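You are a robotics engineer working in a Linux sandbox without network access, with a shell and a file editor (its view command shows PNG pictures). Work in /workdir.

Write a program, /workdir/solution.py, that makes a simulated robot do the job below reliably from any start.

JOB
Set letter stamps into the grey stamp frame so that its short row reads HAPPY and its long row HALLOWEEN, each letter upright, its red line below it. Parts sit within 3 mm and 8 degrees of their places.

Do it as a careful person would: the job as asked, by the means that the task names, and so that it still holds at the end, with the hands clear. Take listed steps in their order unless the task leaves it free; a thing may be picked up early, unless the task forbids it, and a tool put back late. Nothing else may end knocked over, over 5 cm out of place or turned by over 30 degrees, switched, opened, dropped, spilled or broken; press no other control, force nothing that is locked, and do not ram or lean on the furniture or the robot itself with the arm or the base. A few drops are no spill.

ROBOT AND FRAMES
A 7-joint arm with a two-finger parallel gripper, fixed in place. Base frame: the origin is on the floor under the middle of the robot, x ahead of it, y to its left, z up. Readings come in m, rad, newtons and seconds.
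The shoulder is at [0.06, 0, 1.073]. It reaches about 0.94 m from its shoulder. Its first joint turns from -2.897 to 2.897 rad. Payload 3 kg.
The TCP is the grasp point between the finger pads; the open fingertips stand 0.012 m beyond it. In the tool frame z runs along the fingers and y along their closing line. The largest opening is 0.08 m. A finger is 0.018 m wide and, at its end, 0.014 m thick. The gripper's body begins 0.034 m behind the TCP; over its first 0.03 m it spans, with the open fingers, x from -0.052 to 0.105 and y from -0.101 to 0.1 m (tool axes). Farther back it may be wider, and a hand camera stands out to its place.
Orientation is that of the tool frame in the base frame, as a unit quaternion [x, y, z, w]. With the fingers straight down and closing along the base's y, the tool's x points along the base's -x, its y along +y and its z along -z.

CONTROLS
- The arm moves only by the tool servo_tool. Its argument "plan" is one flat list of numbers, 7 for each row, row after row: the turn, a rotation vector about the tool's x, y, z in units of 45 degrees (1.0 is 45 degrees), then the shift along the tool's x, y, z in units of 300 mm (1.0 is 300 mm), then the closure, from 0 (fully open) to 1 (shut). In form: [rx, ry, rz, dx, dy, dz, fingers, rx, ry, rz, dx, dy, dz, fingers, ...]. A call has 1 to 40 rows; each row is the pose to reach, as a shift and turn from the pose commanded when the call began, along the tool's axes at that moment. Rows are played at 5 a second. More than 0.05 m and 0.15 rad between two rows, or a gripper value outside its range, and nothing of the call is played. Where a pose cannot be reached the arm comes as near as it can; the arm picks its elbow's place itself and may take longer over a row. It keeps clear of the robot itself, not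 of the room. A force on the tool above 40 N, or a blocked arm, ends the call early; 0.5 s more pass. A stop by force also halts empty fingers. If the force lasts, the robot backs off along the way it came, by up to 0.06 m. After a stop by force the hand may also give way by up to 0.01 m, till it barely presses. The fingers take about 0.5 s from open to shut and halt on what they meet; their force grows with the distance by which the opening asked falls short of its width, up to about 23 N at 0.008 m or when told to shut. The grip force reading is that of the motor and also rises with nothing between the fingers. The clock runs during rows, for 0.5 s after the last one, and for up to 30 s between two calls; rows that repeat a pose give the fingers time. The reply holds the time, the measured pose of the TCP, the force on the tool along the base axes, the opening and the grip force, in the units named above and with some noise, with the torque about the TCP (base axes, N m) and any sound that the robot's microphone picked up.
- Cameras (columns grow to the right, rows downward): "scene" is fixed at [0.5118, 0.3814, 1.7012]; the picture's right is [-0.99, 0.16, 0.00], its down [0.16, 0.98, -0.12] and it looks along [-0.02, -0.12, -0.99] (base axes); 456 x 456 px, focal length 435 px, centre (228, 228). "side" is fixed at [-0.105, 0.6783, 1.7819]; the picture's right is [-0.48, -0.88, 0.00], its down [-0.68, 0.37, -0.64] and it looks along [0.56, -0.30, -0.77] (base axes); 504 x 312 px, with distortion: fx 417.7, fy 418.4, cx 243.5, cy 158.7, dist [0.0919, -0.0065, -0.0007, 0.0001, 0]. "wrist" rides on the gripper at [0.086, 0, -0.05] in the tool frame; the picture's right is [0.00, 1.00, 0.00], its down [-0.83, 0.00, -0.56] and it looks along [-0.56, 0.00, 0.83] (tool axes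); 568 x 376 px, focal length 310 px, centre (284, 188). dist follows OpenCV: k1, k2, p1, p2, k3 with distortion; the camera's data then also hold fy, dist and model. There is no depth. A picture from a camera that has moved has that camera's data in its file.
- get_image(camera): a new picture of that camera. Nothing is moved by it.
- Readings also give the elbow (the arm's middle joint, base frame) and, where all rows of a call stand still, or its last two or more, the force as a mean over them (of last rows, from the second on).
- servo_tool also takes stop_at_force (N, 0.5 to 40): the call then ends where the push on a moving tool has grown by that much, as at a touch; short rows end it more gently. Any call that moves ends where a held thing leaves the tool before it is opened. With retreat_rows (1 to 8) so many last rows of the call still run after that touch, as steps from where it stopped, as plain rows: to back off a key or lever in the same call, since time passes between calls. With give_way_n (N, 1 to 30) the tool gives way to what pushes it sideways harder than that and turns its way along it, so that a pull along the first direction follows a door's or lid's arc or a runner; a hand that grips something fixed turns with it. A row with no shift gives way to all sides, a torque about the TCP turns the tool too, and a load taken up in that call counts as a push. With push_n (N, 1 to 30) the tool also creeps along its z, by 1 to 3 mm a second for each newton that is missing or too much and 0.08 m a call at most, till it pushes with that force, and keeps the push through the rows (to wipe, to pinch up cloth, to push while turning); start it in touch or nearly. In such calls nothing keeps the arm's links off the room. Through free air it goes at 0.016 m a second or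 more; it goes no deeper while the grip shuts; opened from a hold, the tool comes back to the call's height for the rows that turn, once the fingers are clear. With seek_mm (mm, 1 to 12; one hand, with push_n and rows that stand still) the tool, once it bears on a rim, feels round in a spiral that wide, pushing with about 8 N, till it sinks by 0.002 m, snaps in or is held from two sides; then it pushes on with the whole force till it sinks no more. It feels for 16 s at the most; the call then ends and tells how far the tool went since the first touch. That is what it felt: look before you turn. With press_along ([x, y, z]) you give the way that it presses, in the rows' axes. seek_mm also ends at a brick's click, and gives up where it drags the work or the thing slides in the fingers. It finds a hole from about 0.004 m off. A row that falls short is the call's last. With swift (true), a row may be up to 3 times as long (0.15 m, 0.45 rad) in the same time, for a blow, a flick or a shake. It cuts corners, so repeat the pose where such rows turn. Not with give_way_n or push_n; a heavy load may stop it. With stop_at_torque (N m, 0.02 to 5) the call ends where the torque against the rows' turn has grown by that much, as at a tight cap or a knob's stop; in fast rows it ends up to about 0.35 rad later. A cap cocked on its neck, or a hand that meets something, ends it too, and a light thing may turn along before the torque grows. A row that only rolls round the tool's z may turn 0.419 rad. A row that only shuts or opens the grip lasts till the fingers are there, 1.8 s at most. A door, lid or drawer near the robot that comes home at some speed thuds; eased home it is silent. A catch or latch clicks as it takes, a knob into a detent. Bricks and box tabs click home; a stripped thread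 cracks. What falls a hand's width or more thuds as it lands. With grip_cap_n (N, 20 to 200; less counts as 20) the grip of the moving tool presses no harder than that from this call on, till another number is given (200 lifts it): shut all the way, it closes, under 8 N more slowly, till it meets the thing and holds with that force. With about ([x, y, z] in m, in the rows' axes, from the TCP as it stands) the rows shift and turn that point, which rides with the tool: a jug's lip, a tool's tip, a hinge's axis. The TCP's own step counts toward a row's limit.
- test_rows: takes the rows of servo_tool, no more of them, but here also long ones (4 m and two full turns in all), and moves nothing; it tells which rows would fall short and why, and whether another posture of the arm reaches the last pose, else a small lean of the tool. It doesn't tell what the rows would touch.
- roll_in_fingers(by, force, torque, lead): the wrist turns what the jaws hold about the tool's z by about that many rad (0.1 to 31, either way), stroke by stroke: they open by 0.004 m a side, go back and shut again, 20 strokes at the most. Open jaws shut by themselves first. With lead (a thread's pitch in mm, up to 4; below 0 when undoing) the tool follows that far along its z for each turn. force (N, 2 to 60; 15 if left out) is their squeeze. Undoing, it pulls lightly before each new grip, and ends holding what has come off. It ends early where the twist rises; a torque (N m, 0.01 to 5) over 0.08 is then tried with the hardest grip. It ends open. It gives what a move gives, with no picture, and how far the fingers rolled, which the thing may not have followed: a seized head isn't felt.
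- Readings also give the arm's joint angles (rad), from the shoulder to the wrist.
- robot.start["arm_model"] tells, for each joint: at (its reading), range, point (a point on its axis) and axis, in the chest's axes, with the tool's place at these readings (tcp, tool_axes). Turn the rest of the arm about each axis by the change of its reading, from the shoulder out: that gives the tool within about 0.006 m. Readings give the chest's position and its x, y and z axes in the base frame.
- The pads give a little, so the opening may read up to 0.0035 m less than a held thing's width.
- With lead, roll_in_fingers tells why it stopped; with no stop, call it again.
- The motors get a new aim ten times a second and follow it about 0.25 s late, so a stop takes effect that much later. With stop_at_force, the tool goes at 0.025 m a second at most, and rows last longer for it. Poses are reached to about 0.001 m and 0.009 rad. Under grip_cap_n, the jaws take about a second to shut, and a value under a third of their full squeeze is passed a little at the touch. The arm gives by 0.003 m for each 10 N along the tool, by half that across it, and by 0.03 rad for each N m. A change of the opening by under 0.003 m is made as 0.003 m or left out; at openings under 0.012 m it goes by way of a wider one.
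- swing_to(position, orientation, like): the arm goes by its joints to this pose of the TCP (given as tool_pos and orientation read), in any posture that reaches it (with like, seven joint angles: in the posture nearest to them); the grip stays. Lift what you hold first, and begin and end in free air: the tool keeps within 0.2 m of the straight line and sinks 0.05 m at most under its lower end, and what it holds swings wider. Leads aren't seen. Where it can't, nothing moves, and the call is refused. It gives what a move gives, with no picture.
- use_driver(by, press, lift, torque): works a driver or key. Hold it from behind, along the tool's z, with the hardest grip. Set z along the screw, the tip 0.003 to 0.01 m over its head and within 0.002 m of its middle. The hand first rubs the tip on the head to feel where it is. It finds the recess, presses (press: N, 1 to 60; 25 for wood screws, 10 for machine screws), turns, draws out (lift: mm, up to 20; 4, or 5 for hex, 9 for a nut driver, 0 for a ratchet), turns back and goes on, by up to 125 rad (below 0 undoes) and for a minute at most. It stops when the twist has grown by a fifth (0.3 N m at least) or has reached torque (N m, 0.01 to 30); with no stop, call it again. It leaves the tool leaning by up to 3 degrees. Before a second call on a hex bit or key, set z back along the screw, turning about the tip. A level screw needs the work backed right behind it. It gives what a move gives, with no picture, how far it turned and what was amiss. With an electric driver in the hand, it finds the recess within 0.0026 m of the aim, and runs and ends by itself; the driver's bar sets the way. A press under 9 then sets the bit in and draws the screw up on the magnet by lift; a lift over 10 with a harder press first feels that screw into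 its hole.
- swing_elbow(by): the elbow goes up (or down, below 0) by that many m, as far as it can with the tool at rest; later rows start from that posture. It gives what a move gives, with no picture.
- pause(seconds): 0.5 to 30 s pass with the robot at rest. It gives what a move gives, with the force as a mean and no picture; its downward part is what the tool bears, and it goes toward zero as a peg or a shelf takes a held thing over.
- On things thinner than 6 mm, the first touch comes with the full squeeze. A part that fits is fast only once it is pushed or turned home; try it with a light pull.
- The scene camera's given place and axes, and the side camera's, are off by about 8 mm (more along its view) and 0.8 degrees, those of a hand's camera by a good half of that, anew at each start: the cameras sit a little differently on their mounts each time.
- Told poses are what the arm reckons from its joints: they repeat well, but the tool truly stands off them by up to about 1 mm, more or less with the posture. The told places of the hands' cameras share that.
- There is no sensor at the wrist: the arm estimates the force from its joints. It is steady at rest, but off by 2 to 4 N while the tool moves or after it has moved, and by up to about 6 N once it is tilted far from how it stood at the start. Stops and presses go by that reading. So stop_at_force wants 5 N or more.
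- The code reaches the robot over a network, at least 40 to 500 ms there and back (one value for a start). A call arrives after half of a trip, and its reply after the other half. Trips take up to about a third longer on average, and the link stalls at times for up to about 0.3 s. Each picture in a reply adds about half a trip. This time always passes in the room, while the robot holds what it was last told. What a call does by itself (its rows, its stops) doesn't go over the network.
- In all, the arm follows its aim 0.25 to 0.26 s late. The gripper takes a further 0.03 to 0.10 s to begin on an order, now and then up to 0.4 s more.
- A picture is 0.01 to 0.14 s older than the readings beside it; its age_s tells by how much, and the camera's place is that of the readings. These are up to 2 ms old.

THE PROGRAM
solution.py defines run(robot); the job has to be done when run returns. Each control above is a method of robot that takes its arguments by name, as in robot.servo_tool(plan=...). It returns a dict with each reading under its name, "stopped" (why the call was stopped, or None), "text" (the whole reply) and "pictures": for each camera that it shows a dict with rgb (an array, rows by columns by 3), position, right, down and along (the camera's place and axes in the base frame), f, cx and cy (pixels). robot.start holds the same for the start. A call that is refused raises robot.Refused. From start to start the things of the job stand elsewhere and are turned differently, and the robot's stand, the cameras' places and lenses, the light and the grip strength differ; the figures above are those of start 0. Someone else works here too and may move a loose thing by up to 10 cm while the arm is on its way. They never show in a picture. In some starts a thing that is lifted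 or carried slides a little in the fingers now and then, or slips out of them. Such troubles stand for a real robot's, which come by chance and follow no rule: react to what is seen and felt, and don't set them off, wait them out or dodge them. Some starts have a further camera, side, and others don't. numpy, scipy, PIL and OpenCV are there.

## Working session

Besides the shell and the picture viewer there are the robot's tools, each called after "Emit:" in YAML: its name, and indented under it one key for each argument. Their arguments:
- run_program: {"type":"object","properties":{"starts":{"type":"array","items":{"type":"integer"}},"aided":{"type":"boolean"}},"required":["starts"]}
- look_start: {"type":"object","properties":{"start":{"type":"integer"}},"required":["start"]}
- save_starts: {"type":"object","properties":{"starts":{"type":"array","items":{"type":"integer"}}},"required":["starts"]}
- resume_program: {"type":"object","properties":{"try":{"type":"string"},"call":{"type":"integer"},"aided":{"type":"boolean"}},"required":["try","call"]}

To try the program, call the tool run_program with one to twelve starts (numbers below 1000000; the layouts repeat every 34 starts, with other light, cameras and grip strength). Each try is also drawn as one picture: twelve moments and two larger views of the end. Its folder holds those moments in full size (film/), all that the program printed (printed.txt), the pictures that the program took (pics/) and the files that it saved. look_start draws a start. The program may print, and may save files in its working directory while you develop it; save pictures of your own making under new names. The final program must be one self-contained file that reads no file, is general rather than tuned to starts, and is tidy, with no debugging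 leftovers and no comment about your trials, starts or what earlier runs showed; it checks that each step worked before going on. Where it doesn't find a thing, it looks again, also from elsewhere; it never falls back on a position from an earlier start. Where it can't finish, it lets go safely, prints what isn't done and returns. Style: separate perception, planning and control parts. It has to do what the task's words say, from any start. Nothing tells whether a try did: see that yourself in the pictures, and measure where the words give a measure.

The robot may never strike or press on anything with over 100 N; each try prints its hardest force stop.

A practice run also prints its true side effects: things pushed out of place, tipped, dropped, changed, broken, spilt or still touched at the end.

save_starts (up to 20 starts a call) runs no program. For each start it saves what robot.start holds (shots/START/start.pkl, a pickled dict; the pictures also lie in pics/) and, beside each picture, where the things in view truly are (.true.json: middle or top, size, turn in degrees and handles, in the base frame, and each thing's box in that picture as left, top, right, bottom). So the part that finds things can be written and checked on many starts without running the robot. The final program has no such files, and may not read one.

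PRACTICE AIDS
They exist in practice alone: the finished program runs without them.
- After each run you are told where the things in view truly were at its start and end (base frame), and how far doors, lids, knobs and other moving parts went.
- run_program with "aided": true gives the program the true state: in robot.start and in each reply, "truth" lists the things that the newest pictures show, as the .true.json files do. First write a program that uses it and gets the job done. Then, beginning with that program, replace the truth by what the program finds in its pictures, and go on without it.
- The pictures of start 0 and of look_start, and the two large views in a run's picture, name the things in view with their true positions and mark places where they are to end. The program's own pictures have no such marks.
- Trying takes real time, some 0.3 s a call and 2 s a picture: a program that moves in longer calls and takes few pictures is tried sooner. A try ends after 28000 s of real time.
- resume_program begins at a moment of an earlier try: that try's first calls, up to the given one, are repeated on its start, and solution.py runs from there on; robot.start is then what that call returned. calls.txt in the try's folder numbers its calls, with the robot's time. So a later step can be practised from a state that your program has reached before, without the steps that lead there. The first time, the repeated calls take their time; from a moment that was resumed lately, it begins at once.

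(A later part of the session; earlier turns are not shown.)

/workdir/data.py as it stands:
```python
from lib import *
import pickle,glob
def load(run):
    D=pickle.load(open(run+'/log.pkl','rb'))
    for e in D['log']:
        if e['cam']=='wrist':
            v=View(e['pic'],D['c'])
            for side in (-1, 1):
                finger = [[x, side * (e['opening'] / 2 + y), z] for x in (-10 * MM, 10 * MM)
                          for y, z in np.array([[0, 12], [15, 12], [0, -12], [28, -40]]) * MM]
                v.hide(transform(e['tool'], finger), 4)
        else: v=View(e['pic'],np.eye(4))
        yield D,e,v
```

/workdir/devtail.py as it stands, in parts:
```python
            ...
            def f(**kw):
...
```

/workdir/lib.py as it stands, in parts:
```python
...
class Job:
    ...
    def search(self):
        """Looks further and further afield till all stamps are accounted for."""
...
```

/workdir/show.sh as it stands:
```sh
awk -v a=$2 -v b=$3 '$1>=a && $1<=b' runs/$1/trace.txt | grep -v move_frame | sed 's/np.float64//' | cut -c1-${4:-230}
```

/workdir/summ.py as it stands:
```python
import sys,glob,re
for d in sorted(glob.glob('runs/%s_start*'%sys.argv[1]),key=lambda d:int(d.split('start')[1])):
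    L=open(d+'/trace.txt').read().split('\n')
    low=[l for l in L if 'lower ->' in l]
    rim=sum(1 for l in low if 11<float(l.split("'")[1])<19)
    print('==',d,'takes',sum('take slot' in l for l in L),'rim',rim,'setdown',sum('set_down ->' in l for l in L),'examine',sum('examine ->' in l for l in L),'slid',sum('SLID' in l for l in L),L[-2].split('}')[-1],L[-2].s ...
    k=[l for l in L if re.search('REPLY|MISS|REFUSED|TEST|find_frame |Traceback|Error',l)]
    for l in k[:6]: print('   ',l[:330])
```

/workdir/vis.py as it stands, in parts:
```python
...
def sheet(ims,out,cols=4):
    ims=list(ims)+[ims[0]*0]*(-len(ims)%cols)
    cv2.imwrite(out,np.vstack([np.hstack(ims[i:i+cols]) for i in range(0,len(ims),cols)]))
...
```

Emit:
run_program:
  starts: [1,20,3,4,7,10]
  aided: true

```text
start 1: the program ran to its end; ended at 405 s after 153 calls; force stops 0; side effects: letter p1 is still touched; picture: runs/013_start1/film.png
truly, at the start (base frame, m): stamp frame middle [0.392, 0.489, 0.748], turned -47.0 degrees; letter h stamp middle [0.555, 0.556, 0.757], turned 161.0 degrees; letter a stamp middle [0.345, 0.687, 0.757], turned -105.0 degrees; letter p stamp middle [0.262, 0.752, 0.75], turned 153.0 degrees; letter p stamp middle [0.557, 0.257, 0.764], turned -45.0 degrees; letter y stamp middle [0.299, 0.721, 0.757], turned -62.0 degrees; letter h stamp middle [0.507, 0.584, 0.757], turned -101.0 degrees; letter a stamp middle [0.504, 0.179, 0.757], turned -106.0 degrees; letter l stamp middle [0.294, 0.464, 0.757], turned 77.0 degrees; letter l stamp middle [0.59, 0.291, 0.764], turned -45.0 degrees; letter o stamp middle [0.199, 0.646, 0.764], turned -48.0 degrees; letter w stamp middle [0.307, 0.396, 0.757], turned -26.0 degrees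; letter e stamp middle [0.285, 0.78, 0.757], turned -24.0 degrees; letter e stamp middle [0.457, 0.563, 0.757], turned -134.0 degrees; letter n stamp middle [0.557, 0.324, 0.764], turned 135.0 degrees; letter s stamp middle [0.524, 0.291, 0.764], turned -45.0 degrees
truly, at the end (base frame, m): stamp frame middle [0.392, 0.489, 0.748], turned -47.0 degrees; letter h stamp middle [0.375, 0.548, 0.758], turned -46.0 degrees; letter a stamp middle [0.345, 0.687, 0.757], turned -105.0 degrees; letter p stamp middle [0.43, 0.454, 0.871], turned 11.0 degrees; letter p stamp middle [0.413, 0.509, 0.758], turned -46.0 degrees; letter y stamp middle [0.299, 0.721, 0.757], turned -62.0 degrees; letter h stamp middle [0.569, 0.636, 0.757], turned -102.0 degrees; letter a stamp middle [0.394, 0.528, 0.758], turned -47.0 degrees; letter l stamp middle [0.294, 0.464, 0.757], turned 77.0 degrees; letter l stamp middle [0.59, 0.291, 0.764], turned -45.0 degrees; letter o stamp middle [0.199, 0.646, 0.764], turned -48.0 degrees; letter w stamp middle [0.307, 0.396, 0.757], turned -26.0 degrees; letter e stamp middle [0.285, 0.78, 0.757], turned -24.0 degrees; letter e stamp middle [0.457, 0.563, 0.757], turned -134.0 degrees; letter n stamp middle [0.557, 0.324, 0.764], turned 135.0 degrees; letter s stamp middle [0.524, 0.291, 0.764], turned -45.0 degrees
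n.
[146] At letter 12 (E): no place was found to put a stamp down.
[146] At letter 12 (E): no place was found to put a stamp down.
[146] At letter 12 (E): no place was found to put a stamp down.
[146] At letter 12 (E): no place was found to put a stamp down.
[146] At letter 12 (E): no place was found to put a stamp down.
[146] At letter 12 (E): no place was found to put a stamp down.
[146] At letter 12 (E): no place was found to put a stamp down.
[146] At letter 12 (E): no place was found to put a stamp down.
[146] At letter 12 (E): no place was found to put a stamp down.
[146] At letter 13 (E): no place was found to put a stamp down.
[146] At letter 13 (E): no place was found to put a stamp down.
[146] At letter 13 (E): no place was found to put a stamp down.
[146] At letter 13 (E): no place was found to put a stamp down.
[146] At letter 13 (E): no place was found to put a stamp down.
[146] At letter 13 (E): no place was found to put a stamp down.
[146] At letter 13 (E): no place was found to put a stamp down.
[146] At letter 13 (E): no place was found to put a stamp down.
[146] At letter 13 (E): no place was found to put a stamp down.
[146] At letter 13 (E): no place was found to put a stamp down.
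[146] At letter 14 (N): no place was found to put a stamp down.
[146] At letter 14 (N): no place was found to put a stamp down.
[146] At letter 14 (N): no place was found to put a stamp down.
[146] At letter 14 (N): no place was found to put a stamp down.
[146] At letter 14 (N): no place was found to put a stamp down.
[146] At letter 14 (N): no place was found to put a stamp down.
[146] At letter 14 (N): no place was found to put a stamp down.
[146] At letter 14 (N): no place was found to put a stamp down.
[146] At letter 14 (N): no place was found to put a stamp down.
[146] At letter 14 (N): no place was found to put a stamp down.
[152] Stopped: no place was found to put a stamp down.
[152] Not done: letter 4 (P) of HAPPY is not set.
[152] Not done: letter 5 (Y) of HAPPY is not set.
[152] Not done: letter 1 (H) of HALLOWEEN is not set.
[152] Not done: letter 2 (A) of HALLOWEEN is not set.
[152] Not done: letter 3 (L) of HALLOWEEN is not set.
[152] Not done: letter 4 (L) of HALLOWEEN is not set.
[152] Not done: letter 5 (O) of HALLOWEEN is not set.
[152] Not done: letter 6 (W) of HALLOWEEN is not set.
[152] Not done: letter 7 (E) of HALLOWEEN is not set.
[152] Not done: letter 8 (E) of HALLOWEEN is not set.
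[152] Not done: letter 9 (N) of HALLOWEEN is not set.

start 20: the program ran to its end; ended at 526 s after 279 calls; force stops 0; side effects: none; picture: runs/013_start20/film.png
truly, at the start (base frame, m): stamp frame middle [0.627, 0.023, 0.748], turned -84.0 degrees; letter h stamp middle [0.435, 0.225, 0.757], turned 25.0 degrees; letter a stamp middle [0.703, 0.267, 0.75], turned -152.0 degrees; letter p stamp middle [0.518, 0.054, 0.757], turned 71.0 degrees; letter p stamp middle [0.531, -0.255, 0.764], turned -91.0 degrees; letter y stamp middle [0.463, 0.145, 0.757], turned -149.0 degrees; letter h stamp middle [0.416, 0.069, 0.757], turned 36.0 degrees; letter a stamp middle [0.456, -0.337, 0.757], turned 36.0 degrees; letter l stamp middle [0.62, 0.312, 0.764], turned -90.0 degrees; letter l stamp middle [0.578, -0.255, 0.764], turned -91.0 degrees; letter o stamp middle [0.573, 0.265, 0.764], turned -90.0 degrees; letter w stamp middle [0.409, -0.249, 0.757], turned -16.0 degrees; letter e stamp middle [0.474, 0.278, 0.757], turned -76.0 degrees; letter e stamp middle [0.402, -0.078, 0.757], turned 147.0 degrees; letter n stamp middle [0.579, -0.208, 0.764], turned 89.0 degrees; letter s stamp middle [0.532, -0.208, 0.764], turned -91.0 degrees
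truly, at the end (base frame, m): stamp frame middle [0.627, 0.024, 0.748], turned -84.0 degrees; letter h stamp middle [0.65, 0.081, 0.758], turned -84.0 degrees; letter a stamp middle [0.599, 0.102, 0.758], turned -84.0 degrees; letter p stamp middle [0.658, 0.0, 0.758], turned -84.0 degrees; letter p stamp middle [0.655, 0.027, 0.758], turned -84.0 degrees; letter y stamp middle [0.66, -0.027, 0.758], turned -84.0 degrees; letter h stamp middle [0.596, 0.13, 0.758], turned -85.0 degrees; letter a stamp middle [0.652, 0.054, 0.758], turned -84.0 degrees; letter l stamp middle [0.605, 0.049, 0.758], turned -84.0 degrees; letter l stamp middle [0.602, 0.076, 0.758], turned -84.0 degrees; letter o stamp middle [0.607, 0.022, 0.758], turned -84.0 degrees; letter w stamp middle [0.61, -0.004, 0.758], turned -84.0 degrees; letter e stamp middle [0.615, -0.058, 0.758], turned -84.0 degrees; letter e stamp middle [0.613, -0.032, 0.758], turned -84.0 degrees; letter n stamp middle [0.618, -0.085, 0.758], turned -83.0 degrees; letter s stamp middle [0.532, -0.208, 0.764], turned -91.0 degrees
[279] Done: the frame reads HAPPY / HALLOWEEN.

start 3: the program ran to its end; ended at 478 s after 260 calls; force stops 0; side effects: none; picture: runs/013_start3/film.png
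truly, at the start (base frame, m): stamp frame middle [0.493, 0.474, 0.748], turned -41.0 degrees; letter h stamp middle [0.534, 0.73, 0.757], turned 43.0 degrees; letter a stamp middle [0.37, 0.404, 0.757], turned 26.0 degrees; letter p stamp middle [0.355, 0.344, 0.757], turned -122.0 degrees; letter p stamp middle [0.679, 0.226, 0.764], turned -34.0 degrees; letter y stamp middle [0.361, 0.455, 0.757], turned -44.0 degrees; letter h stamp middle [0.445, 0.339, 0.757], turned 38.0 degrees; letter a stamp middle [0.439, 0.393, 0.757], turned -37.0 degrees; letter l stamp middle [0.596, 0.589, 0.757], turned -36.0 degrees; letter l stamp middle [0.706, 0.265, 0.764], turned -34.0 degrees; letter o stamp middle [0.301, 0.624, 0.764], turned -54.0 degrees; letter w stamp middle [0.54, 0.628, 0.757], turned 112.0 degrees; letter e stamp middle [0.468, 0.699, 0.757], turned -55.0 degrees; letter e stamp middle [0.658, 0.565, 0.757], turned 151.0 degrees; letter n stamp middle [0.667, 0.291, 0.764], turned 146.0 degrees; letter t stamp middle [0.263, 0.596, 0.764], turned -54.0 degrees
truly, at the end (base frame, m): stamp frame middle [0.492, 0.474, 0.748], turned -41.0 degrees; letter h stamp middle [0.398, 0.531, 0.758], turned -40.0 degrees; letter a stamp middle [0.418, 0.513, 0.758], turned -41.0 degrees; letter p stamp middle [0.511, 0.496, 0.758], turned -41.0 degrees; letter p stamp middle [0.531, 0.478, 0.758], turned -41.0 degrees; letter y stamp middle [0.552, 0.46, 0.758], turned -41.0 degrees; letter h stamp middle [0.47, 0.531, 0.758], turned -41.0 degrees; letter a stamp middle [0.49, 0.513, 0.758], turned -41.0 degrees; letter l stamp middle [0.459, 0.477, 0.758], turned -41.0 degrees; letter l stamp middle [0.438, 0.495, 0.758], turned -41.0 degrees; letter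 o stamp middle [0.479, 0.459, 0.758], turned -41.0 degrees; letter w stamp middle [0.5, 0.442, 0.758], turned -41.0 degrees; letter e stamp middle [0.52, 0.424, 0.758], turned -41.0 degrees; letter e stamp middle [0.54, 0.406, 0.758], turned -41.0 degrees; letter n stamp middle [0.56, 0.388, 0.758], turned -41.0 degrees; letter s stamp middle [0.64, 0.253, 0.764], turned -34.0 degrees
[260] Done: the frame reads HAPPY / HALLOWEEN.

start 4: the program ran to its end; ended at 538 s after 290 calls; force stops 0; side effects: none; picture: runs/013_start4/film.png
truly, at the start (base frame, m): stamp frame middle [0.621, 0.444, 0.748], turned -45.0 degrees; letter h stamp middle [0.489, 0.415, 0.757], turned 132.0 degrees; letter a stamp middle [0.549, 0.35, 0.757], turned 173.0 degrees; letter p stamp middle [0.406, 0.466, 0.757], turned 28.0 degrees; letter p stamp middle [0.765, 0.187, 0.764], turned -46.0 degrees; letter y stamp middle [0.632, 0.589, 0.757], turned -108.0 degrees; letter h stamp middle [0.574, 0.184, 0.757], turned -73.0 degrees; letter a stamp middle [0.787, 0.469, 0.757], turned 147.0 degrees; letter l stamp middle [0.335, 0.491, 0.757], turned 29.0 degrees; letter l stamp middle [0.799, 0.219, 0.764], turned -46.0 degrees; letter o stamp middle [0.43, 0.593, 0.764], turned -45.0 degrees; letter w stamp middle [0.748, 0.113, 0.757], turned 35.0 degrees; letter e stamp middle [0.452, 0.338, 0.757], turned 81.0 degrees; letter e stamp middle [0.89, 0.228, 0.757], turned 165.0 degrees; letter n stamp middle [0.767, 0.253, 0.764], turned 134.0 degrees; letter t stamp middle [0.397, 0.559, 0.764], turned -45.0 degrees
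truly, at the end (base frame, m): stamp frame middle [0.621, 0.444, 0.748], turned -45.0 degrees; letter h stamp middle [0.53, 0.507, 0.758], turned -45.0 degrees; letter a stamp middle [0.621, 0.483, 0.758], turned -45.0 degrees; letter p stamp middle [0.641, 0.464, 0.758], turned -45.0 degrees; letter p stamp middle [0.66, 0.445, 0.758], turned -45.0 degrees; letter y stamp middle [0.679, 0.426, 0.758], turned -45.0 degrees; letter h stamp middle [0.602, 0.503, 0.758], turned -45.0 degrees; letter a stamp middle [0.549, 0.488, 0.758], turned -45.0 degrees; letter l stamp middle [0.569, 0.469, 0.758], turned -45.0 degrees; letter l stamp middle [0.588, 0.449, 0.758], turned -45.0 degrees; letter o stamp middle [0.607, 0.43, 0.758], turned -44.0 degrees; letter w stamp middle [0.626, 0.411, 0.758], turned -45.0 degrees; letter e stamp middle [0.645, 0.392, 0.758], turned -45.0 degrees; letter e stamp middle [0.664, 0.373, 0.758], turned -45.0 degrees; letter n stamp middle [0.684, 0.354, 0.758], turned -45.0 degrees; letter s stamp middle [0.733, 0.221, 0.764], turned -46.0 degrees
[290] Done: the frame reads HAPPY / HALLOWEEN.

start 7: the program ran to its end; ended at 496 s after 283 calls; force stops 0; side effects: none; picture: runs/013_start7/film.png
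truly, at the start (base frame, m): stamp frame middle [0.562, 0.454, 0.748], turned -48.0 degrees; letter h stamp middle [0.455, 0.396, 0.757], turned -133.0 degrees; letter a stamp middle [0.3, 0.419, 0.757], turned -139.0 degrees; letter p stamp middle [0.446, 0.674, 0.757], turned -134.0 degrees; letter p stamp middle [0.699, 0.187, 0.764], turned -45.0 degrees; letter y stamp middle [0.236, 0.561, 0.757], turned -98.0 degrees; letter h stamp middle [0.569, 0.212, 0.757], turned 131.0 degrees; letter a stamp middle [0.811, 0.462, 0.757], turned -65.0 degrees; letter l stamp middle [0.257, 0.513, 0.757], turned -133.0 degrees; letter l stamp middle [0.732, 0.22, 0.764], turned -45.0 degrees; letter o stamp middle [0.359, 0.593, 0.764], turned -45.0 degrees; letter w stamp middle [0.414, 0.41, 0.757], turned 161.0 degrees; letter e stamp middle [0.509, 0.677, 0.757], turned -26.0 degrees; letter e stamp middle [0.636, 0.112, 0.757], turned -17.0 degrees; letter n stamp middle [0.699, 0.253, 0.764], turned 135.0 degrees; letter s stamp middle [0.665, 0.22, 0.764], turned -45.0 degrees
truly, at the end (base frame, m): stamp frame middle [0.562, 0.454, 0.748], turned -48.0 degrees; letter h stamp middle [0.475, 0.52, 0.758], turned -48.0 degrees; letter a stamp middle [0.565, 0.493, 0.758], turned -47.0 degrees; letter p stamp middle [0.583, 0.473, 0.758], turned -48.0 degrees; letter p stamp middle [0.601, 0.453, 0.758], turned -47.0 degrees; letter y stamp middle [0.619, 0.433, 0.758], turned -47.0 degrees; letter h stamp middle [0.547, 0.513, 0.758], turned -47.0 degrees; letter a stamp middle [0.493, 0.5, 0.758], turned -47.0 degrees; letter l stamp middle [0.511, 0.48, 0.758], turned -47.0 degrees; letter l stamp middle [0.529, 0.461, 0.758], turned -47.0 degrees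; letter o stamp middle [0.547, 0.441, 0.758], turned -47.0 degrees; letter w stamp middle [0.565, 0.421, 0.758], turned -47.0 degrees; letter e stamp middle [0.602, 0.381, 0.758], turned -48.0 degrees; letter e stamp middle [0.584, 0.4, 0.758], turned -48.0 degrees; letter n stamp middle [0.62, 0.361, 0.758], turned -47.0 degrees; letter s stamp middle [0.665, 0.221, 0.764], turned -45.0 degrees
[148] At letter 7 (A): the stamp slipped out of the fingers.
[283] Done: the frame reads HAPPY / HALLOWEEN.

start 10: the program ran to its end; ended at 596 s after 327 calls; force stops 0; side effects: none; picture: runs/013_start10/film.png
truly, at the start (base frame, m): stamp frame middle [0.51, 0.487, 0.748], turned -44.0 degrees; letter h stamp middle [0.516, 0.75, 0.757], turned -47.0 degrees; letter a stamp middle [0.189, 0.573, 0.757], turned 115.0 degrees; letter p stamp middle [0.447, 0.663, 0.757], turned 68.0 degrees; letter p stamp middle [0.663, 0.222, 0.764], turned -45.0 degrees; letter y stamp middle [0.294, 0.515, 0.757], turned 84.0 degrees; letter h stamp middle [0.784, 0.41, 0.757], turned -144.0 degrees; letter a stamp middle [0.429, 0.392, 0.757], turned -48.0 degrees; letter l stamp middle [0.283, 0.462, 0.757], turned -51.0 degrees; letter l stamp middle [0.697, 0.255, 0.764], turned -45.0 degrees; letter o stamp middle [0.317, 0.639, 0.764], turned -45.0 degrees; letter w stamp middle [0.791, 0.279, 0.757], turned -90.0 degrees; letter e stamp middle [0.634, 0.5, 0.757], turned -178.0 degrees; letter e stamp middle [0.372, 0.47, 0.757], turned -152.0 degrees; letter n stamp middle [0.663, 0.288, 0.764], turned 135.0 degrees; letter s stamp middle [0.63, 0.255, 0.764], turned -45.0 degrees
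truly, at the end (base frame, m): stamp frame middle [0.51, 0.488, 0.748], turned -44.0 degrees; letter h stamp middle [0.419, 0.548, 0.758], turned -44.0 degrees; letter a stamp middle [0.438, 0.53, 0.758], turned -44.0 degrees; letter p stamp middle [0.53, 0.508, 0.758], turned -44.0 degrees; letter p stamp middle [0.549, 0.489, 0.758], turned -44.0 degrees; letter y stamp middle [0.568, 0.47, 0.758], turned -44.0 degrees; letter h stamp middle [0.491, 0.545, 0.758], turned -44.0 degrees; letter a stamp middle [0.51, 0.526, 0.758], turned -44.0 degrees; letter l stamp middle [0.458, 0.511, 0.758], turned -44.0 degrees; letter l stamp middle [0.477, 0.492, 0.758], turned -44.0 degrees; letter o stamp middle [0.497, 0.473, 0.758], turned -44.0 degrees; letter w stamp middle [0.516, 0.455, 0.758], turned -44.0 degrees; letter e stamp middle [0.554, 0.417, 0.758], turned -44.0 degrees; letter e stamp middle [0.536, 0.436, 0.758], turned -44.0 degrees; letter n stamp middle [0.574, 0.398, 0.758], turned -44.0 degrees; letter s stamp middle [0.63, 0.255, 0.764], turned -45.0 degrees
[327] Done: the frame reads HAPPY / HALLOWEEN.
```

```bash
cd /workdir && python3 summ.py 013; head -16 runs/013_start20/joints.txt
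```

```text
== runs/013_start1 takes 7 rim 1 setdown 2 examine 4 slid 1  cpu 80 real 347 152 404s
    23 43s   REFUSED swing_to it found no way there; nothing moved
== runs/013_start3 takes 16 rim 0 setdown 2 examine 0 slid 2  cpu 29 real 361 260 478s
== runs/013_start4 takes 18 rim 0 setdown 4 examine 0 slid 4  cpu 31 real 371 290 538s
== runs/013_start7 takes 17 rim 0 setdown 2 examine 2 slid 0  cpu 32 real 368 283 496s
    147 261s   REPLY stopped in row 10: the held thing left the tool; the commanded pose is now the measured one ['tool_pos: [0.5053, 0.4211, 0.8264]', 'force: [1.2, -0.7, -1.3]', 'opening: 0.0', 'grip_force: 23.6', "joints allow a turn about the tool's z of: [3.316, -3.491]", 'stopped in row 10: the held thing left the tool; the co
    147 261s   MISS r0.663 tw83 ln-0 z0.8267 sp141 [66.8, 45.6, 0.4, -1.0, 2.8, 809.6] ['stopped in row 10: the held thing left the tool; the commanded pose is now the measured one']
== runs/013_start10 takes 18 rim 12 setdown 4 examine 0 slid 5  cpu 32 real 414 327 596s
== runs/013_start20 takes 16 rim 1 setdown 2 examine 1 slid 3  cpu 34 real 394 279 526s
3 swing az2 r0.620 tw-0 ln-0 z1.0023 sp169 q[0.06, 0.28, -0.03, 1.88, 0.0, 0.98, 0.0] el1.35 op80.0 
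4 servo az2 r0.540 tw-0 ln0 z0.9431 sp261 q[0.06, 0.15, -0.02, 2.24, 0.02, 0.75, -0.01] el1.37 op80.0 
6 servo az6 r0.569 tw-94 ln0 z0.9287 sp231 q[0.25, 0.25, -0.14, 2.13, 0.05, 0.76, 1.61] el1.36 op80.0 
8 servo az-8 r0.583 tw-80 ln-20 z0.9017 sp204 q[-0.11, 0.38, -0.12, 2.0, 0.49, 0.92, 0.97] el1.34 op80.0 
10 servo az-5 r0.555 tw7 ln10 z0.8997 sp285 q[-0.1, 0.23, 0.01, 2.33, 0.02, 0.41, -0.14] el1.36 op80.0 
12 servo az9 r0.596 tw-7 ln-10 z0.8979 sp169 q[0.08, 0.45, 0.07, 1.88, -0.02, 0.99, 0.13] el1.32 op80.0 
14 servo az-5 r0.577 tw97 ln15 z0.8890 sp220 q[-0.52, 0.39, 0.39, 2.09, 0.16, 0.74, -1.88] el1.34 op80.0 
16 servo az11 r0.576 tw81 ln-20 z0.9019 sp213 q[0.07, 0.37, 0.22, 2.04, -0.54, 0.91, -0.96] el1.34 op80.0 
18 servo az2 r0.572 tw180 ln0 z0.9105 sp231 q[-0.48, 0.34, 0.53, 2.13, -0.24, 0.74, -2.98] el1.35 op80.0 
21 servo az2 r0.572 tw180 ln0 z0.9782 sp220 q[-0.51, 0.21, 0.57, 2.09, -0.14, 0.88, -3.04] el1.37 op80.0 
22 swing az54 r0.400 tw-0 ln0 z0.9787 sp386 q[0.77, -0.31, 0.19, 2.66, 0.08, 0.79, -0.06] el1.40 op80.0 
24 swing az-56 r0.400 tw0 ln0 z0.9786 sp387 q[-1.21, -0.32, 0.25, 2.67, 0.11, 0.78, -0.09] el1.40 op80.0 
26 swing az-26 r0.620 tw-0 ln-0 z0.9791 sp173 q[-0.44, 0.31, -0.01, 1.9, 0.0, 0.93, 0.0] el1.35 op80.0 
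27 servo az-36 r0.542 tw0 ln-12 z0.8905 sp217 q[-0.53, 0.34, -0.1, 2.08, 0.04, 0.94, -0.03] el1.34 op80.0 
29 servo az-35 r0.465 tw0 ln-12 z0.8907 sp294 q[-0.51, 0.15, -0.1, 2.36, 0.01, 0.84, -0.01] el1.37 op80.0 
31 servo az-21 r0.618 tw1 ln-12 z0.8915 sp142 q[-0.37, 0.53, 0.0, 1.76, -0.0, 1.06, -0.01] el1.30 op80.0 
```

```bash
cd /workdir && sh show.sh 013_start1 95 146 | grep -v "no place" | tail -32; echo; sh show.sh 013_start10 0 330 | grep -E "calib|measure|lower -> \('1[0-9]|confirm" | cut -c1-150 | head -70
```

```text
97 233s   lower -> ('0.4', False, [-2.8, -1.5, 2.5])
98 234s   take -> ('open', 0.0191, '[0.3, -0.0, 13.4] p89.5', [266.1, 759.7, 749.5], (120.7), [('p', [0.262, 0.753, 0.75], 153.0, 90), ('e', [0.285, 0.78, 0.757], -24.0, 0)])
101 239s   measure_hold -> (['[0.4, 0.8, 13.2] p89.8 f0.57', '[1.8, 1.0, 12.9] p88.9 f0.59'], '', [([8.5, -0.2, 12.7], 90)])
102 245s   lower -> ('1.8', False, [-0.2, 0.6, 6.7])
103 248s   set_down -> r0.760 tw-90 ln-0 z0.7626 sp38
106 252s   survey -> ('AABEEHHLLNOPRSTWY', 1)
112 264s   find_fallen -> ((0, 90), '0.75', [429.0, 664.5, 749.6], array([ 0.86, -0.5 ,  0.04]))
112 264s   examine -> ([428.5, 665.3, 749.6], '?AABEEHHLLNOPRSTWY', 0, [('p', [0.422, 0.668, 0.75], 60.0, 90)])
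112 264s take slot 3 ? r0.760 tw89 ln30 z0.7566 sp27 op30 cost 2.29 [0.0, 0.0, 8.0] p-57.8
115 276s   lower -> ('0.3', False, [-1.5, -0.1, 2.9])
116 277s   take -> ('open', 0.0195, '[0.3, 0.0, 8.5] p-58.0', [429.0, 664.5, 749.6], (-11.2), [('p', [0.422, 0.669, 0.75], 59.0, 90)])
119 282s   measure_hold -> (['[-0.4, -0.2, 7.8] p-58.0 f0.33', '[-1.5, -0.2, 9.5] p-50.6 f0.94'], 'SLID', [([-7.2, 0.4, 12.2], 2)])
120 288s   lower -> ('1.7', False, [0.4, 3.0, 3.7])
121 290s   set_down -> r0.750 tw89 ln-50 z0.7699 sp19
124 294s   survey -> ('AABEEHHLLNOPRSTWY', 1)
130 307s   find_fallen -> ((0, 90), '0.81', [653.6, 470.0, 748.5], array([ 0.4 , -0.91, -0.03]))
130 307s   examine -> ([628.0, 489.9, 764.6], '?AABEEHHLLNOPRSTWY', 0, [('p', [0.65, 0.476, 0.75], 23.0, 90)])
130 307s take slot 3 ? r0.757 tw76 ln30 z0.7575 sp53 op30 cost 3.52 [4.0, 0.0, 8.0] p-61.9
133 320s   lower -> ('-0.5', False, [-0.6, -0.3, 3.3])
134 322s   take -> ('open', 0.0195, '[3.8, 0.0, 7.8] p-61.8', [653.6, 470.0, 748.5], (82.6), [('p', [0.65, 0.476, 0.75], 24.0, 89)])
140 349s   check_frame -> [3, 4, 5, 6, 7, 8, 9, 10, 11, 12, 13]
146 376s   check_frame -> [3, 4, 5, 6, 7, 8, 9, 10, 11, 12, 13]

19 26s   calibrate -> (8, [1.6, -0.7, 4.5, 3.3, 4.8, -0.9], [510.1, 488.1, 755.1])
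47 96s   measure_hold -> (['[-0.3, -0.4, 3.9] p15.1 f0.69', '[-0.8, -0.1, 8.4] p38.4 f0.60'], '', [([2.4, -0.2, 10.2], 0)])
51 104s   confirm -> [('H', [-0.7, 0.0, -0.2, 0.0, 0.0, 1.8])]
60 116s   measure_hold -> (['[0.2, -0.3, 4.8] p-0.1 f0.71', '[2.8, -0.2, 5.7] p28.2 f0.62'], '', [([0.7, 0.3, 12.4], 1)])
64 124s   confirm -> [('A', [0.2, -0.2, 0.1, 0.0, 0.0, -0.6])]
73 140s   measure_hold -> (['[-1.0, -0.2, 4.0] p-0.1 f0.88', '[-1.6, -0.2, 3.7] p-2.8 f0.76'], '', [([-1.3, 0.1, 11.4], 0)])
77 148s   confirm -> [('P', [-0.5, 0.3, 0.0, 0.0, 0.0, 2.7])]
86 161s   measure_hold -> (['[0.5, -0.1, 7.6] p-0.0 f0.72', '[1.5, -0.1, 6.7] p-0.7 f0.67'], '', [([0.8, 0.5, 14.8], 0)])
90 170s   confirm -> [('P', [-0.4, 0.3, -0.1, 0.0, 0.0, -6.7])]
101 193s   measure_hold -> (['[0.4, 0.1, 5.4] p0.0 f0.76', '[0.8, 0.0, 4.1] p-1.9 f0.71'], '', [([-0.5, 0.2, 12.2], 0)])
102 198s   lower -> ('15.1', True, [0.7, -3.0, 1.2])
104 200s   measure_hold -> (['[0.6, 0.2, 5.1] p-0.2 f0.78', '[1.1, 0.2, 4.1] p-3.6 f0.67'], '', [([0.0, 0.1, 12.6], 0)])
108 208s   confirm -> [('Y', [-0.5, 0.1, 0.1, 0.0, 0.0, -9.9])]
118 223s   measure_hold -> (['[-0.1, -0.5, 4.7] p-40.1 f0.97', '[0.2, -0.4, 6.6] p-52.0 f0.66'], '', [([-4.4, -0.4, 10.5], 0)])
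132 248s   measure_hold -> (['[0.1, 0.2, 3.6] p-0.1 f0.74', '[1.5, 0.2, 1.9] p-4.6 f0.81'], '', [([0.1, 0.1, 10.5], 0)])
133 252s   lower -> ('14.4', True, [-1.6, 0.1, 0.8])
135 254s   measure_hold -> (['[0.2, 0.1, 3.2] p-0.1 f0.85', '[1.3, 0.1, 2.0] p-4.7 f0.87'], '', [([0.5, 0.0, 10.2], 1)])
139 262s   confirm -> [('H', [-0.0, 0.3, -0.0, 0.0, 0.0, 7.8])]
149 275s   measure_hold -> (['[0.5, 0.6, 4.1] p0.2 f0.77', '[1.5, 0.7, 3.2] p-1.2 f0.97'], '', [([0.7, -0.0, 11.0], 1)])
163 303s   measure_hold -> (['[0.1, -0.1, 4.9] p-0.1 f0.71', '[1.2, -0.0, 5.8] p5.3 f0.73'], '', [([-0.4, 0.5, 11.8], 0)])
167 311s   confirm -> [('A', [-0.2, -0.1, 0.1, 0.0, 0.0, -3.6])]
176 323s   measure_hold -> (['[0.2, 0.2, 4.5] p-0.0 f0.70', '[1.6, 0.1, 3.2] p-4.4 f0.73'], '', [([0.8, -0.5, 11.4], 0)])
180 331s   confirm -> [('L', [-0.3, 0.3, -0.1, 0.0, 0.0, 2.5])]
189 345s   measure_hold -> (['[0.0, -0.2, 7.6] p0.2 f0.72', '[1.3, -0.2, 6.5] p-1.1 f0.74'], '', [([0.2, -0.4, 15.1], 0)])
193 353s   confirm -> [('L', [-0.4, -0.1, 0.2, 0.0, 0.0, -3.6])]
202 366s   measure_hold -> (['[-0.4, -0.2, 7.5] p0.1 f0.69', '[1.4, -0.1, 9.2] p29.5 f0.81'], 'SLID', [([0.2, 0.6, 14.6], 0)])
205 370s   measure_hold -> (['[1.7, 0.5, 9.5] p29.5 f0.59', '[1.3, 0.8, 6.8] p-2.7 f0.92'], 'SLID', [([-0.1, -0.1, 14.4], 29)])
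219 396s   measure_hold -> (['[-0.2, -0.1, 4.5] p-0.4 f0.83', '[0.4, -0.1, 3.8] p-1.9 f0.77'], '', [([-0.1, 0.1, 12.0], 0)])
220 400s   lower -> ('15.6', True, [1.7, -1.0, 0.0])
222 402s   measure_hold -> (['[0.2, -0.0, 4.3] p-0.5 f0.71', '[0.6, -0.0, 3.7] p-2.2 f0.74'], '', [([-0.7, -0.2, 12.5], 0)])
223 406s   lower -> ('18.4', True, [-1.2, 0.0, 1.4])
225 408s   measure_hold -> (['[0.6, -0.3, 4.1] p-0.6 f0.83', '[1.2, -0.3, 3.3] p-4.9 f0.76'], '', [([-0.2, -0.0, 11.7], 0)])
229 416s   confirm -> [('O', [-0.5, 0.3, 0.2, 0.0, 0.0, 2.1])]
238 429s   measure_hold -> (['[0.1, -0.1, 13.6] p0.1 f0.79', '[1.3, -0.2, 12.1] p-4.0 f0.71'], '', [([0.7, -0.1, 21.1], 0)])
242 437s   confirm -> [('W', [-0.3, 0.3, 0.5, 0.0, 0.0, -2.1])]
251 454s   measure_hold -> (['[-0.6, 0.0, 4.6] p0.1 f0.66', '[1.0, -0.0, 5.0] p6.9 f0.84'], 'SLID', [([-0.3, -0.6, 11.7], 2)])
252 459s   lower -> ('16.4', True, [-0.9, 0.1, 2.6])
254 461s   measure_hold -> (['[1.1, 0.2, 5.3] p6.9 f0.70', '[1.9, 0.2, 5.5] p9.4 f0.77'], '', [([0.5, -0.2, 11.3], 6)])
255 464s   lower -> ('15.9', True, [0.2, 0.1, 2.4])
257 466s   measure_hold -> (['[1.6, -0.2, 5.4] p6.9 f0.81', '[1.8, -0.3, 6.0] p10.1 f0.69'], '', [([0.3, -0.2, 11.6], 5)])
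258 470s   lower -> ('15.9', True, [-0.7, 0.4, 3.3])
260 472s   measure_hold -> (['[1.4, -0.1, 5.1] p7.0 f0.76', '[1.8, -0.0, 5.5] p9.5 f0.74'], '', [([0.6, -0.3, 12.1], 6)])
261 476s   lower -> ('15.7', True, [-1.4, 0.7, 2.1])
263 478s   measure_hold -> (['[1.6, -0.0, 5.2] p7.0 f0.78', '[2.0, 0.0, 5.9] p11.0 f0.67'], '', [([-0.1, -0.5, 11.7], 6)])
264 482s   lower -> ('16.4', True, [-1.1, -0.2, 1.1])
266 484s   measure_hold -> (['[1.5, -0.1, 5.3] p7.0 f0.78', '[2.1, -0.1, 5.9] p10.9 f0.67'], '', [([0.3, -0.4, 11.9], 5)])
267 488s   lower -> ('16.0', True, [-0.9, 0.1, 1.8])
269 490s   measure_hold -> (['[1.5, -0.2, 5.2] p6.9 f0.62', '[1.5, -0.2, 5.2] p10.0 f0.74'], 'SLID', [([0.6, -0.2, 11.9], 5)])
270 494s   lower -> ('15.2', True, [-0.8, 0.6, 2.0])
272 496s   measure_hold -> (['[1.5, -0.3, 5.5] p9.8 f0.74', '[3.7, -0.3, 5.7] p11.8 f0.61'], '', [([0.3, -0.6, 11.7], 9)])
273 500s   lower -> ('15.8', True, [-0.7, 0.2, 1.6])
276 502s   measure_hold -> (['[1.4, 0.0, 5.6] p9.7 f0.64', '[0.2, 0.0, 4.3] p-1.6 f0.89'], 'SLID', [([-0.4, -0.2, 12.2], 8)])
290 529s   measure_hold -> (['[0.4, -0.2, 5.3] p0.5 f0.76', '[2.0, -0.1, 4.0] p-1.1 f0.81'], '', [([0.9, -0.1, 12.1], 0)])
294 537s   confirm -> [('E', [0.0, 0.4, 0.1, 0.0, 0.0, -2.3])]
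303 548s   measure_hold -> (['[0.7, 0.0, 3.5] p-0.1 f0.80', '[1.7, 0.0, 2.8] p-2.9 f0.80'], '', [([0.9, -0.2, 11.0], 0)])
307 557s   confirm -> [('E', [-0.6, -0.1, -0.2, 0.0, 0.0, 1.4])]
316 577s   measure_hold -> (['[-1.2, -0.1, 7.0] p-0.3 f0.76', '[-0.5, -0.1, 6.2] p-1.4 f0.78'], '', [([-0.6, -0.1, 14.5], 1)])
320 585s   confirm -> [('N', [-0.7, -0.2, -0.4, 0.0, 0.0, 6.7])]
```

```bash
cd /workdir && ls runs/013_start10/pics | head -5; ls runs/013_start10/pics | wc -l; grep -n get_image runs/013_start10/calls.txt | wc -l; cat vis.py | head -40; cat runs/013_start10/pics/$(ls runs/013_start10/pics | grep json | sed -n 30p); ls runs/013_start10/pics | tail -3
```

```text
000_scene.json
000_scene.png
000_side.json
000_side.png
000_wrist.json
218
106
from data import *
def crop(v,pose,r=55,s=4,others=()):
    c=v.project(transform(pose,[0,0,-.007])).round()
    M=np.array([[s,0,-(c[0]-r)*s],[0,s,-(c[1]-r)*s]],float)
    im=cv2.warpAffine(v.rgb,M,(2*r*s,2*r*s),flags=cv2.INTER_CUBIC)
    im=np.clip(im/np.percentile(im,97)*240,0,255).astype(np.uint8)
    for p,col in [(o,(255,0,0)) for o in others]+[(pose,(0,255,0))]:
        for q in v.project(transform(p,visible_edges(v,p)[0])):
            cv2.circle(im,tuple(((q-c+r)*s).round().astype(int).tolist()),1,col,-1)
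    return im[...,::-1]
def sheet(ims,out,cols=4):
    ims=list(ims)+[ims[0]*0]*(-len(ims)%cols)
    cv2.imwrite(out,np.vstack([np.hstack(ims[i:i+cols]) for i in range(0,len(ims),cols)]))
def loadpic(f,c=np.eye(4)):
    import json
    j=json.load(open(f[:-4]+'.json'));j['rgb']=cv2.imread(f)[...,::-1]
    return View(j,c)
{"position": [0.4643, 0.7183, 0.9101], "right": [0.9292, -0.3696, -0.0003], "down": [-0.3059, -0.7694, 0.5607], "along": [-0.2075, -0.5209, -0.828], "f": 310.5, "cx": 284.0, "cy": 188.0, "age_s": 0.033}367_wrist.png
369_wrist.json
369_wrist.png
```

```bash
cd /workdir && cat >> vis.py <<'E'
def picmap(run):
    import glob
    calls=[int(l.split()[0]) for l in open('runs/%s/calls.txt'%run) if 'get_image' in l]
    files=sorted((f for f in glob.glob('runs/%s/pics/*.png'%run) if '/000_' not in f),key=lambda f:int(f.split('/')[-1].split('_')[0]))
    assert len(calls)==len(files),(len(calls),len(files))
    return dict(zip(calls,files))
E
cat data.py | head -20; python3 - <<'E'
from vis import *
m=picmap('013_start10')
ims=[]
for n in (60,132,202,205,251,254,276,290):
    im=cv2.imread(m[n])[250:376,204:364]; im=cv2.resize(im,None,fx=2.5,fy=2.5,interpolation=cv2.INTER_CUBIC); cv2.putText(im,str(n),(5,20),0,.6,(0,255,0),2); ims.append(im)
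m=picmap('013_start1')
for n in (101,119):
    im=cv2.imread(m[n])[250:376,204:364]; im=cv2.resize(im,None,fx=2.5,fy=2.5,interpolation=cv2.INTER_CUBIC); cv2.putText(im,str(n),(5,20),0,.6,(0,255,0),2); ims.append(im)
m=picmap('013_start10')
for n in (47,118):
    im=cv2.imread(m[n])[250:376,204:364]; im=cv2.resize(im,None,fx=2.5,fy=2.5,interpolation=cv2.INTER_CUBIC); cv2.putText(im,str(n),(5,20),0,.6,(0,255,0),2); ims.append(im)
sheet(ims,'v/held10.png')
E
```

```text
from lib import *
import pickle,glob
def load(run):
    D=pickle.load(open(run+'/log.pkl','rb'))
    for e in D['log']:
        if e['cam']=='wrist':
            v=View(e['pic'],D['c'])
            for side in (-1, 1):
                finger = [[x, side * (e['opening'] / 2 + y), z] for x in (-10 * MM, 10 * MM)
                          for y, z in np.array([[0, 12], [15, 12], [0, -12], [28, -40]]) * MM]
                v.hide(transform(e['tool'], finger), 4)
        else: v=View(e['pic'],np.eye(4))
        yield D,e,v
```

View /workdir/v/held10.png

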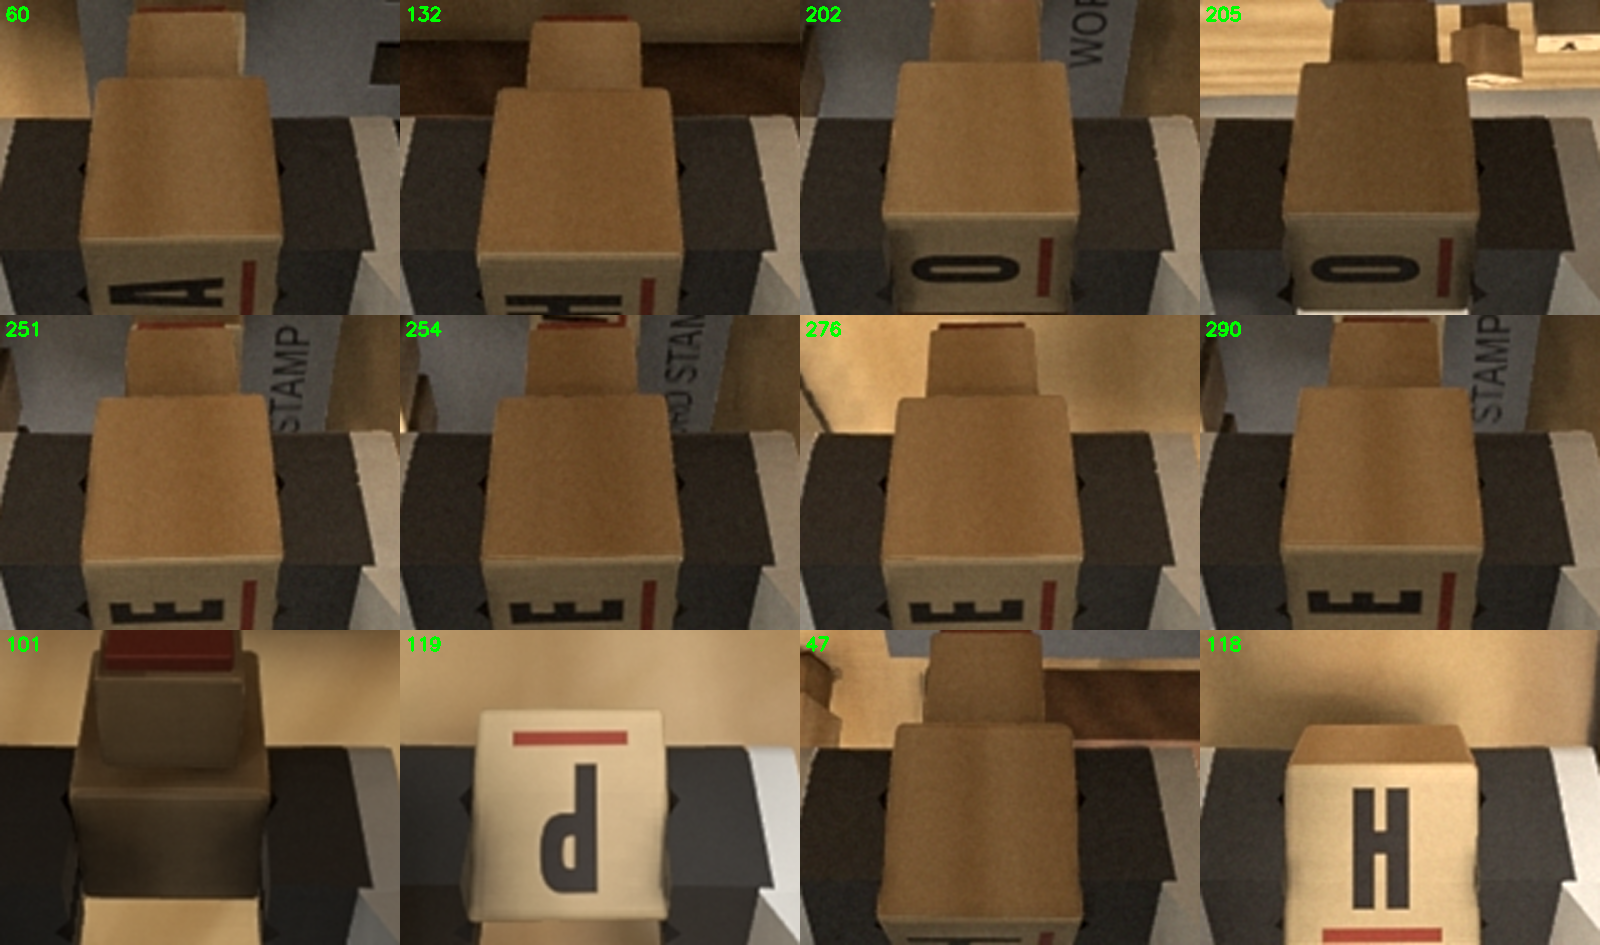

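```bash
cd /workdir && cat > slides.py <<'E'
import sys,glob,re,numpy as np
for d in sorted(sum((glob.glob('runs/%s_start*'%a) for a in sys.argv[1:]),[])):
    exp=None;out=[]
    for l in open(d+'/trace.txt'):
        if 'take ->' in l:
            m=re.search(r"'\[(.*?)\] p(.*?)'",l); h=np.array(eval(m[1]));p=np.radians(float(m[2]))
            exp=h+7.5*np.array([np.sin(p),0,np.cos(p)])
        if 'measure_hold ->' in l and exp is not None:
            m=re.search(r"\[\(\[(.*?)\], (\d+)\)\]",l)
            if m:
                e=np.array(eval(m[1]))-exp; out.append('%s:%.1f,%.1f,%s%s'%(l.split()[0],e[0],e[2],m[2],'*' if abs(e).max()>2.2 else ''))
            exp=None
    print(d,' '.join(out))
E
python3 slides.py 010 011 013; sh show.sh 013_start7 140 175 200
```

```text
runs/010_start0 40:1.2,-1.0,0 53:1.1,-0.6,0 66:1.2,-0.4,0 79:1.6,-0.6,0 92:0.2,-0.8,0 105:0.7,-0.5,0 119:-0.6,-0.3,0 133:-0.2,-0.1,0 146:-0.0,-1.0,0 159:0.5,-0.8,0 175:1.4,-1.1,0 188:-0.4,-0.8,0 201:1.1,-0.4,0 215:0.5,-0.9,0 229:0.1,-0.8,0 246:-0.4,-0.6,0 260:0.6,-1.2,0
runs/011_start1 
runs/011_start15 54:1.1,-1.3,0 71:1.2,-1.3,0 89:0.9,-2.3,0* 111:0.3,-0.9,0 124:-0.3,-1.6,0 137:0.6,-0.3,0 150:0.2,-1.2,0 163:0.1,-1.4,0 180:-0.5,-1.5,0 194:-0.4,-1.5,0 207:-0.0,-0.6,0 218:0.1,-2.0,89 236:-0.9,-1.6,1 250:-0.8,-1.1,1 263:-0.4,-1.5,0 276:0.2,-0.8,0 289:0.2,-1.3,0 302:0.8,-1.2,0 315:-0.0,-1.1,1
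runs/011_start18 48:-0.5,1.3,0 61:-0.3,-0.1,0 74:0.7,-1.1,1 87:1.0,-0.1,1 100:0.2,-0.4,1 114:0.0,-0.1,1 128:0.2,-0.6,0 141:0.1,-0.2,0 154:-0.6,-0.1,0 187:0.7,-0.7,1 200:0.3,-1.5,0 213:-0.6,-0.2,0 226:-0.2,-0.7,0 240:0.5,-0.4,0 254:-0.3,-0.2,0 267:0.6,-1.1,0
runs/011_start20 
runs/011_start22 68:1.5,0.1,1 84:0.6,-0.6,0 97:2.0,-0.4,0 110:1.8,0.0,0 123:0.3,-1.0,1 136:0.4,-0.3,2 161:-0.4,0.1,0 177:0.7,-0.8,1 194:1.9,-1.3,91 212:-0.4,1.2,2 226:2.1,-1.1,0 243:1.4,-0.7,0 259:1.2,-0.8,1 272:1.2,-0.5,0 286:1.8,-0.1,0 303:1.6,-0.3,1 316:0.7,-1.1,0
runs/011_start29 44:-0.7,-0.9,0 57:-1.9,-0.5,0 70:-0.8,-1.1,0 83:0.0,-1.1,0 109:1.7,3.3,2* 123:-0.1,-0.6,1 136:-0.4,-1.8,0 148:-1.4,-0.8,1 161:-1.0,-1.2,0 177:-1.1,-1.3,0 196:-0.5,-0.8,0 216:-1.2,-0.8,0 230:-0.9,-1.3,0 243:-1.7,-1.7,0 262:0.1,-0.7,0 275:-1.0,-0.7,0
runs/013_start1 61:-0.3,0.0,0 74:0.3,-0.2,0 90:0.7,-0.3,0 101:0.7,-0.8,90 119:-1.1,-0.3,2
runs/013_start10 47:0.6,-1.5,0 60:0.6,-0.1,1 73:-0.9,-0.7,0 86:0.2,-1.0,0 101:-1.0,-1.0,0 118:0.0,-0.6,0 132:0.3,-0.9,0 149:0.3,-0.8,1 163:-0.7,-0.8,0 176:0.4,-1.3,0 189:0.2,-0.4,0 202:0.5,-1.1,0 219:-0.1,-0.5,0 238:1.0,0.4,0 251:-0.1,-1.0,2 290:0.4,-1.1,0 303:0.4,-0.7,0 316:0.2,-0.9,1
runs/013_start20 59:-2.0,-0.9,0 74:-1.9,-0.1,1 87:-1.1,-1.3,0 100:-2.3,-1.4,1* 113:-0.9,-0.4,0 126:-2.0,0.0,1 137:-0.6,0.4,0 151:-2.3,-0.2,0* 164:-1.6,-1.7,0 178:-0.6,-1.4,1 191:-1.9,-0.6,0 204:-1.8,-1.3,0 220:0.7,-2.2,1 237:-1.1,-0.7,1 250:-0.7,4.4,0* 268:-1.7,-0.7,0
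runs/013_start3 51:-0.3,-1.5,1 64:-1.7,-0.9,0 77:0.1,-2.5,1* 90:-0.6,-1.7,0 103:-1.3,-1.9,1 117:0.2,-1.5,1 131:0.1,-2.3,0* 144:-1.5,-1.6,0 157:-1.0,-1.1,0 170:-1.3,-1.5,0 183:-1.3,-2.3,0* 196:-3.1,-1.4,0* 208:-2.0,-0.8,0 222:-0.9,-1.9,0 236:1.1,-1.5,0 249:1.3,-2.0,0
runs/013_start4 49:-1.0,-1.1,1 62:0.6,-0.7,1 75:-0.4,-1.2,0 88:-0.8,-1.2,0 101:-2.1,-0.2,0 114:0.1,0.9,0 127:-1.5,-0.7,0 141:-0.1,-0.6,1 154:0.2,-1.0,0 171:-1.2,-0.6,0 184:0.2,-1.5,0 197:-1.9,-0.8,0 210:-1.3,-0.8,2 224:0.7,-1.3,0 238:-0.6,-0.6,0 252:0.1,-0.9,0 266:-0.1,-1.2,0 279:-0.5,-0.2,0
runs/013_start7 55:1.2,1.6,0 68:0.5,1.5,0 81:0.6,0.7,0 94:-0.1,-0.1,0 107:0.8,0.1,0 120:0.9,1.5,0 134:0.2,1.1,0 163:0.5,0.2,0 177:0.7,0.6,0 190:-0.2,0.7,0 203:-0.3,0.6,0 216:1.2,1.1,0 229:-0.3,0.6,0 243:0.2,0.2,0 259:-0.1,0.4,0 272:0.8,0.9,0
145 257s   lower -> ('-0.3', False, [0.7, -1.2, -2.5])
146 259s   take -> ('open', 0.0194, '[-0.2, -0.0, 4.6] p-0.1', [504.7, 343.1, 765.5], (-141.8), [('a', [0.504, 0.343, 0.758], -141.0, 0)])
147 261s   REPLY stopped in row 10: the held thing left the tool; the commanded pose is now the measured one ['tool_pos: [0.5053, 0.4211, 0.8264]', 'force: [1.2, -0.7, -1.3]', 'opening: 0.0', 'grip_fo
147 261s   MISS r0.663 tw83 ln-0 z0.8267 sp141 [66.8, 45.6, 0.4, -1.0, 2.8, 809.6] ['stopped in row 10: the held thing left the tool; the commanded pose is now the measured one']
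148 263s PRINT At letter 7 (A): the stamp slipped out of the fingers.
154 273s   examine -> ([505.3, 421.3, 821.8], 'AABEEHHLLNOPPRSTWY', 0, [])
154 273s take slot 6 A r0.600 tw31 ln-0 z0.7696 sp197 op30 cost 0.17 [0.0, 0.0, 5.0] p-0.0
160 283s   lower -> ('0.0', False, [-0.2, -1.5, -1.1])
161 285s   take -> ('open', 0.0194, '[-0.0, -0.0, 4.9] p-0.2', [506.7, 400.3, 765.5], (-106.8), [('a', [0.507, 0.4, 0.758], -107.0, 0)])
163 288s   measure_hold -> (['[0.1, -1.0, 4.8] p-0.0 f0.73', '[0.7, -1.0, 4.5] p0.7 f0.89'], '', [([0.5, -0.3, 12.6], 0)])
164 293s   lower -> ('4.3', True, [-0.1, -0.1, -0.6])
165 294s   lower -> ('4.3', False, [-2.2, -2.6, 6.8])
166 296s   insert -> True
168 298s   confirm -> [('A', [-0.7, 0.3, -0.5, 0.0, 0.0, 4.0])]
168 298s take slot 7 L r0.551 tw-22 ln-0 z0.7696 sp244 op30 cost 0.00 [-0.0, 0.0, 5.0] p-0.0
174 307s   lower -> ('0.7', False, [-0.6, -0.3, -1.0])
175 308s   take -> ('open', 0.0194, '[0.6, 0.0, 5.7] p0.0', [257.7, 513.3, 765.8], (-133.3), [('l', [0.258, 0.513, 0.758], -133.0, 0)])
```

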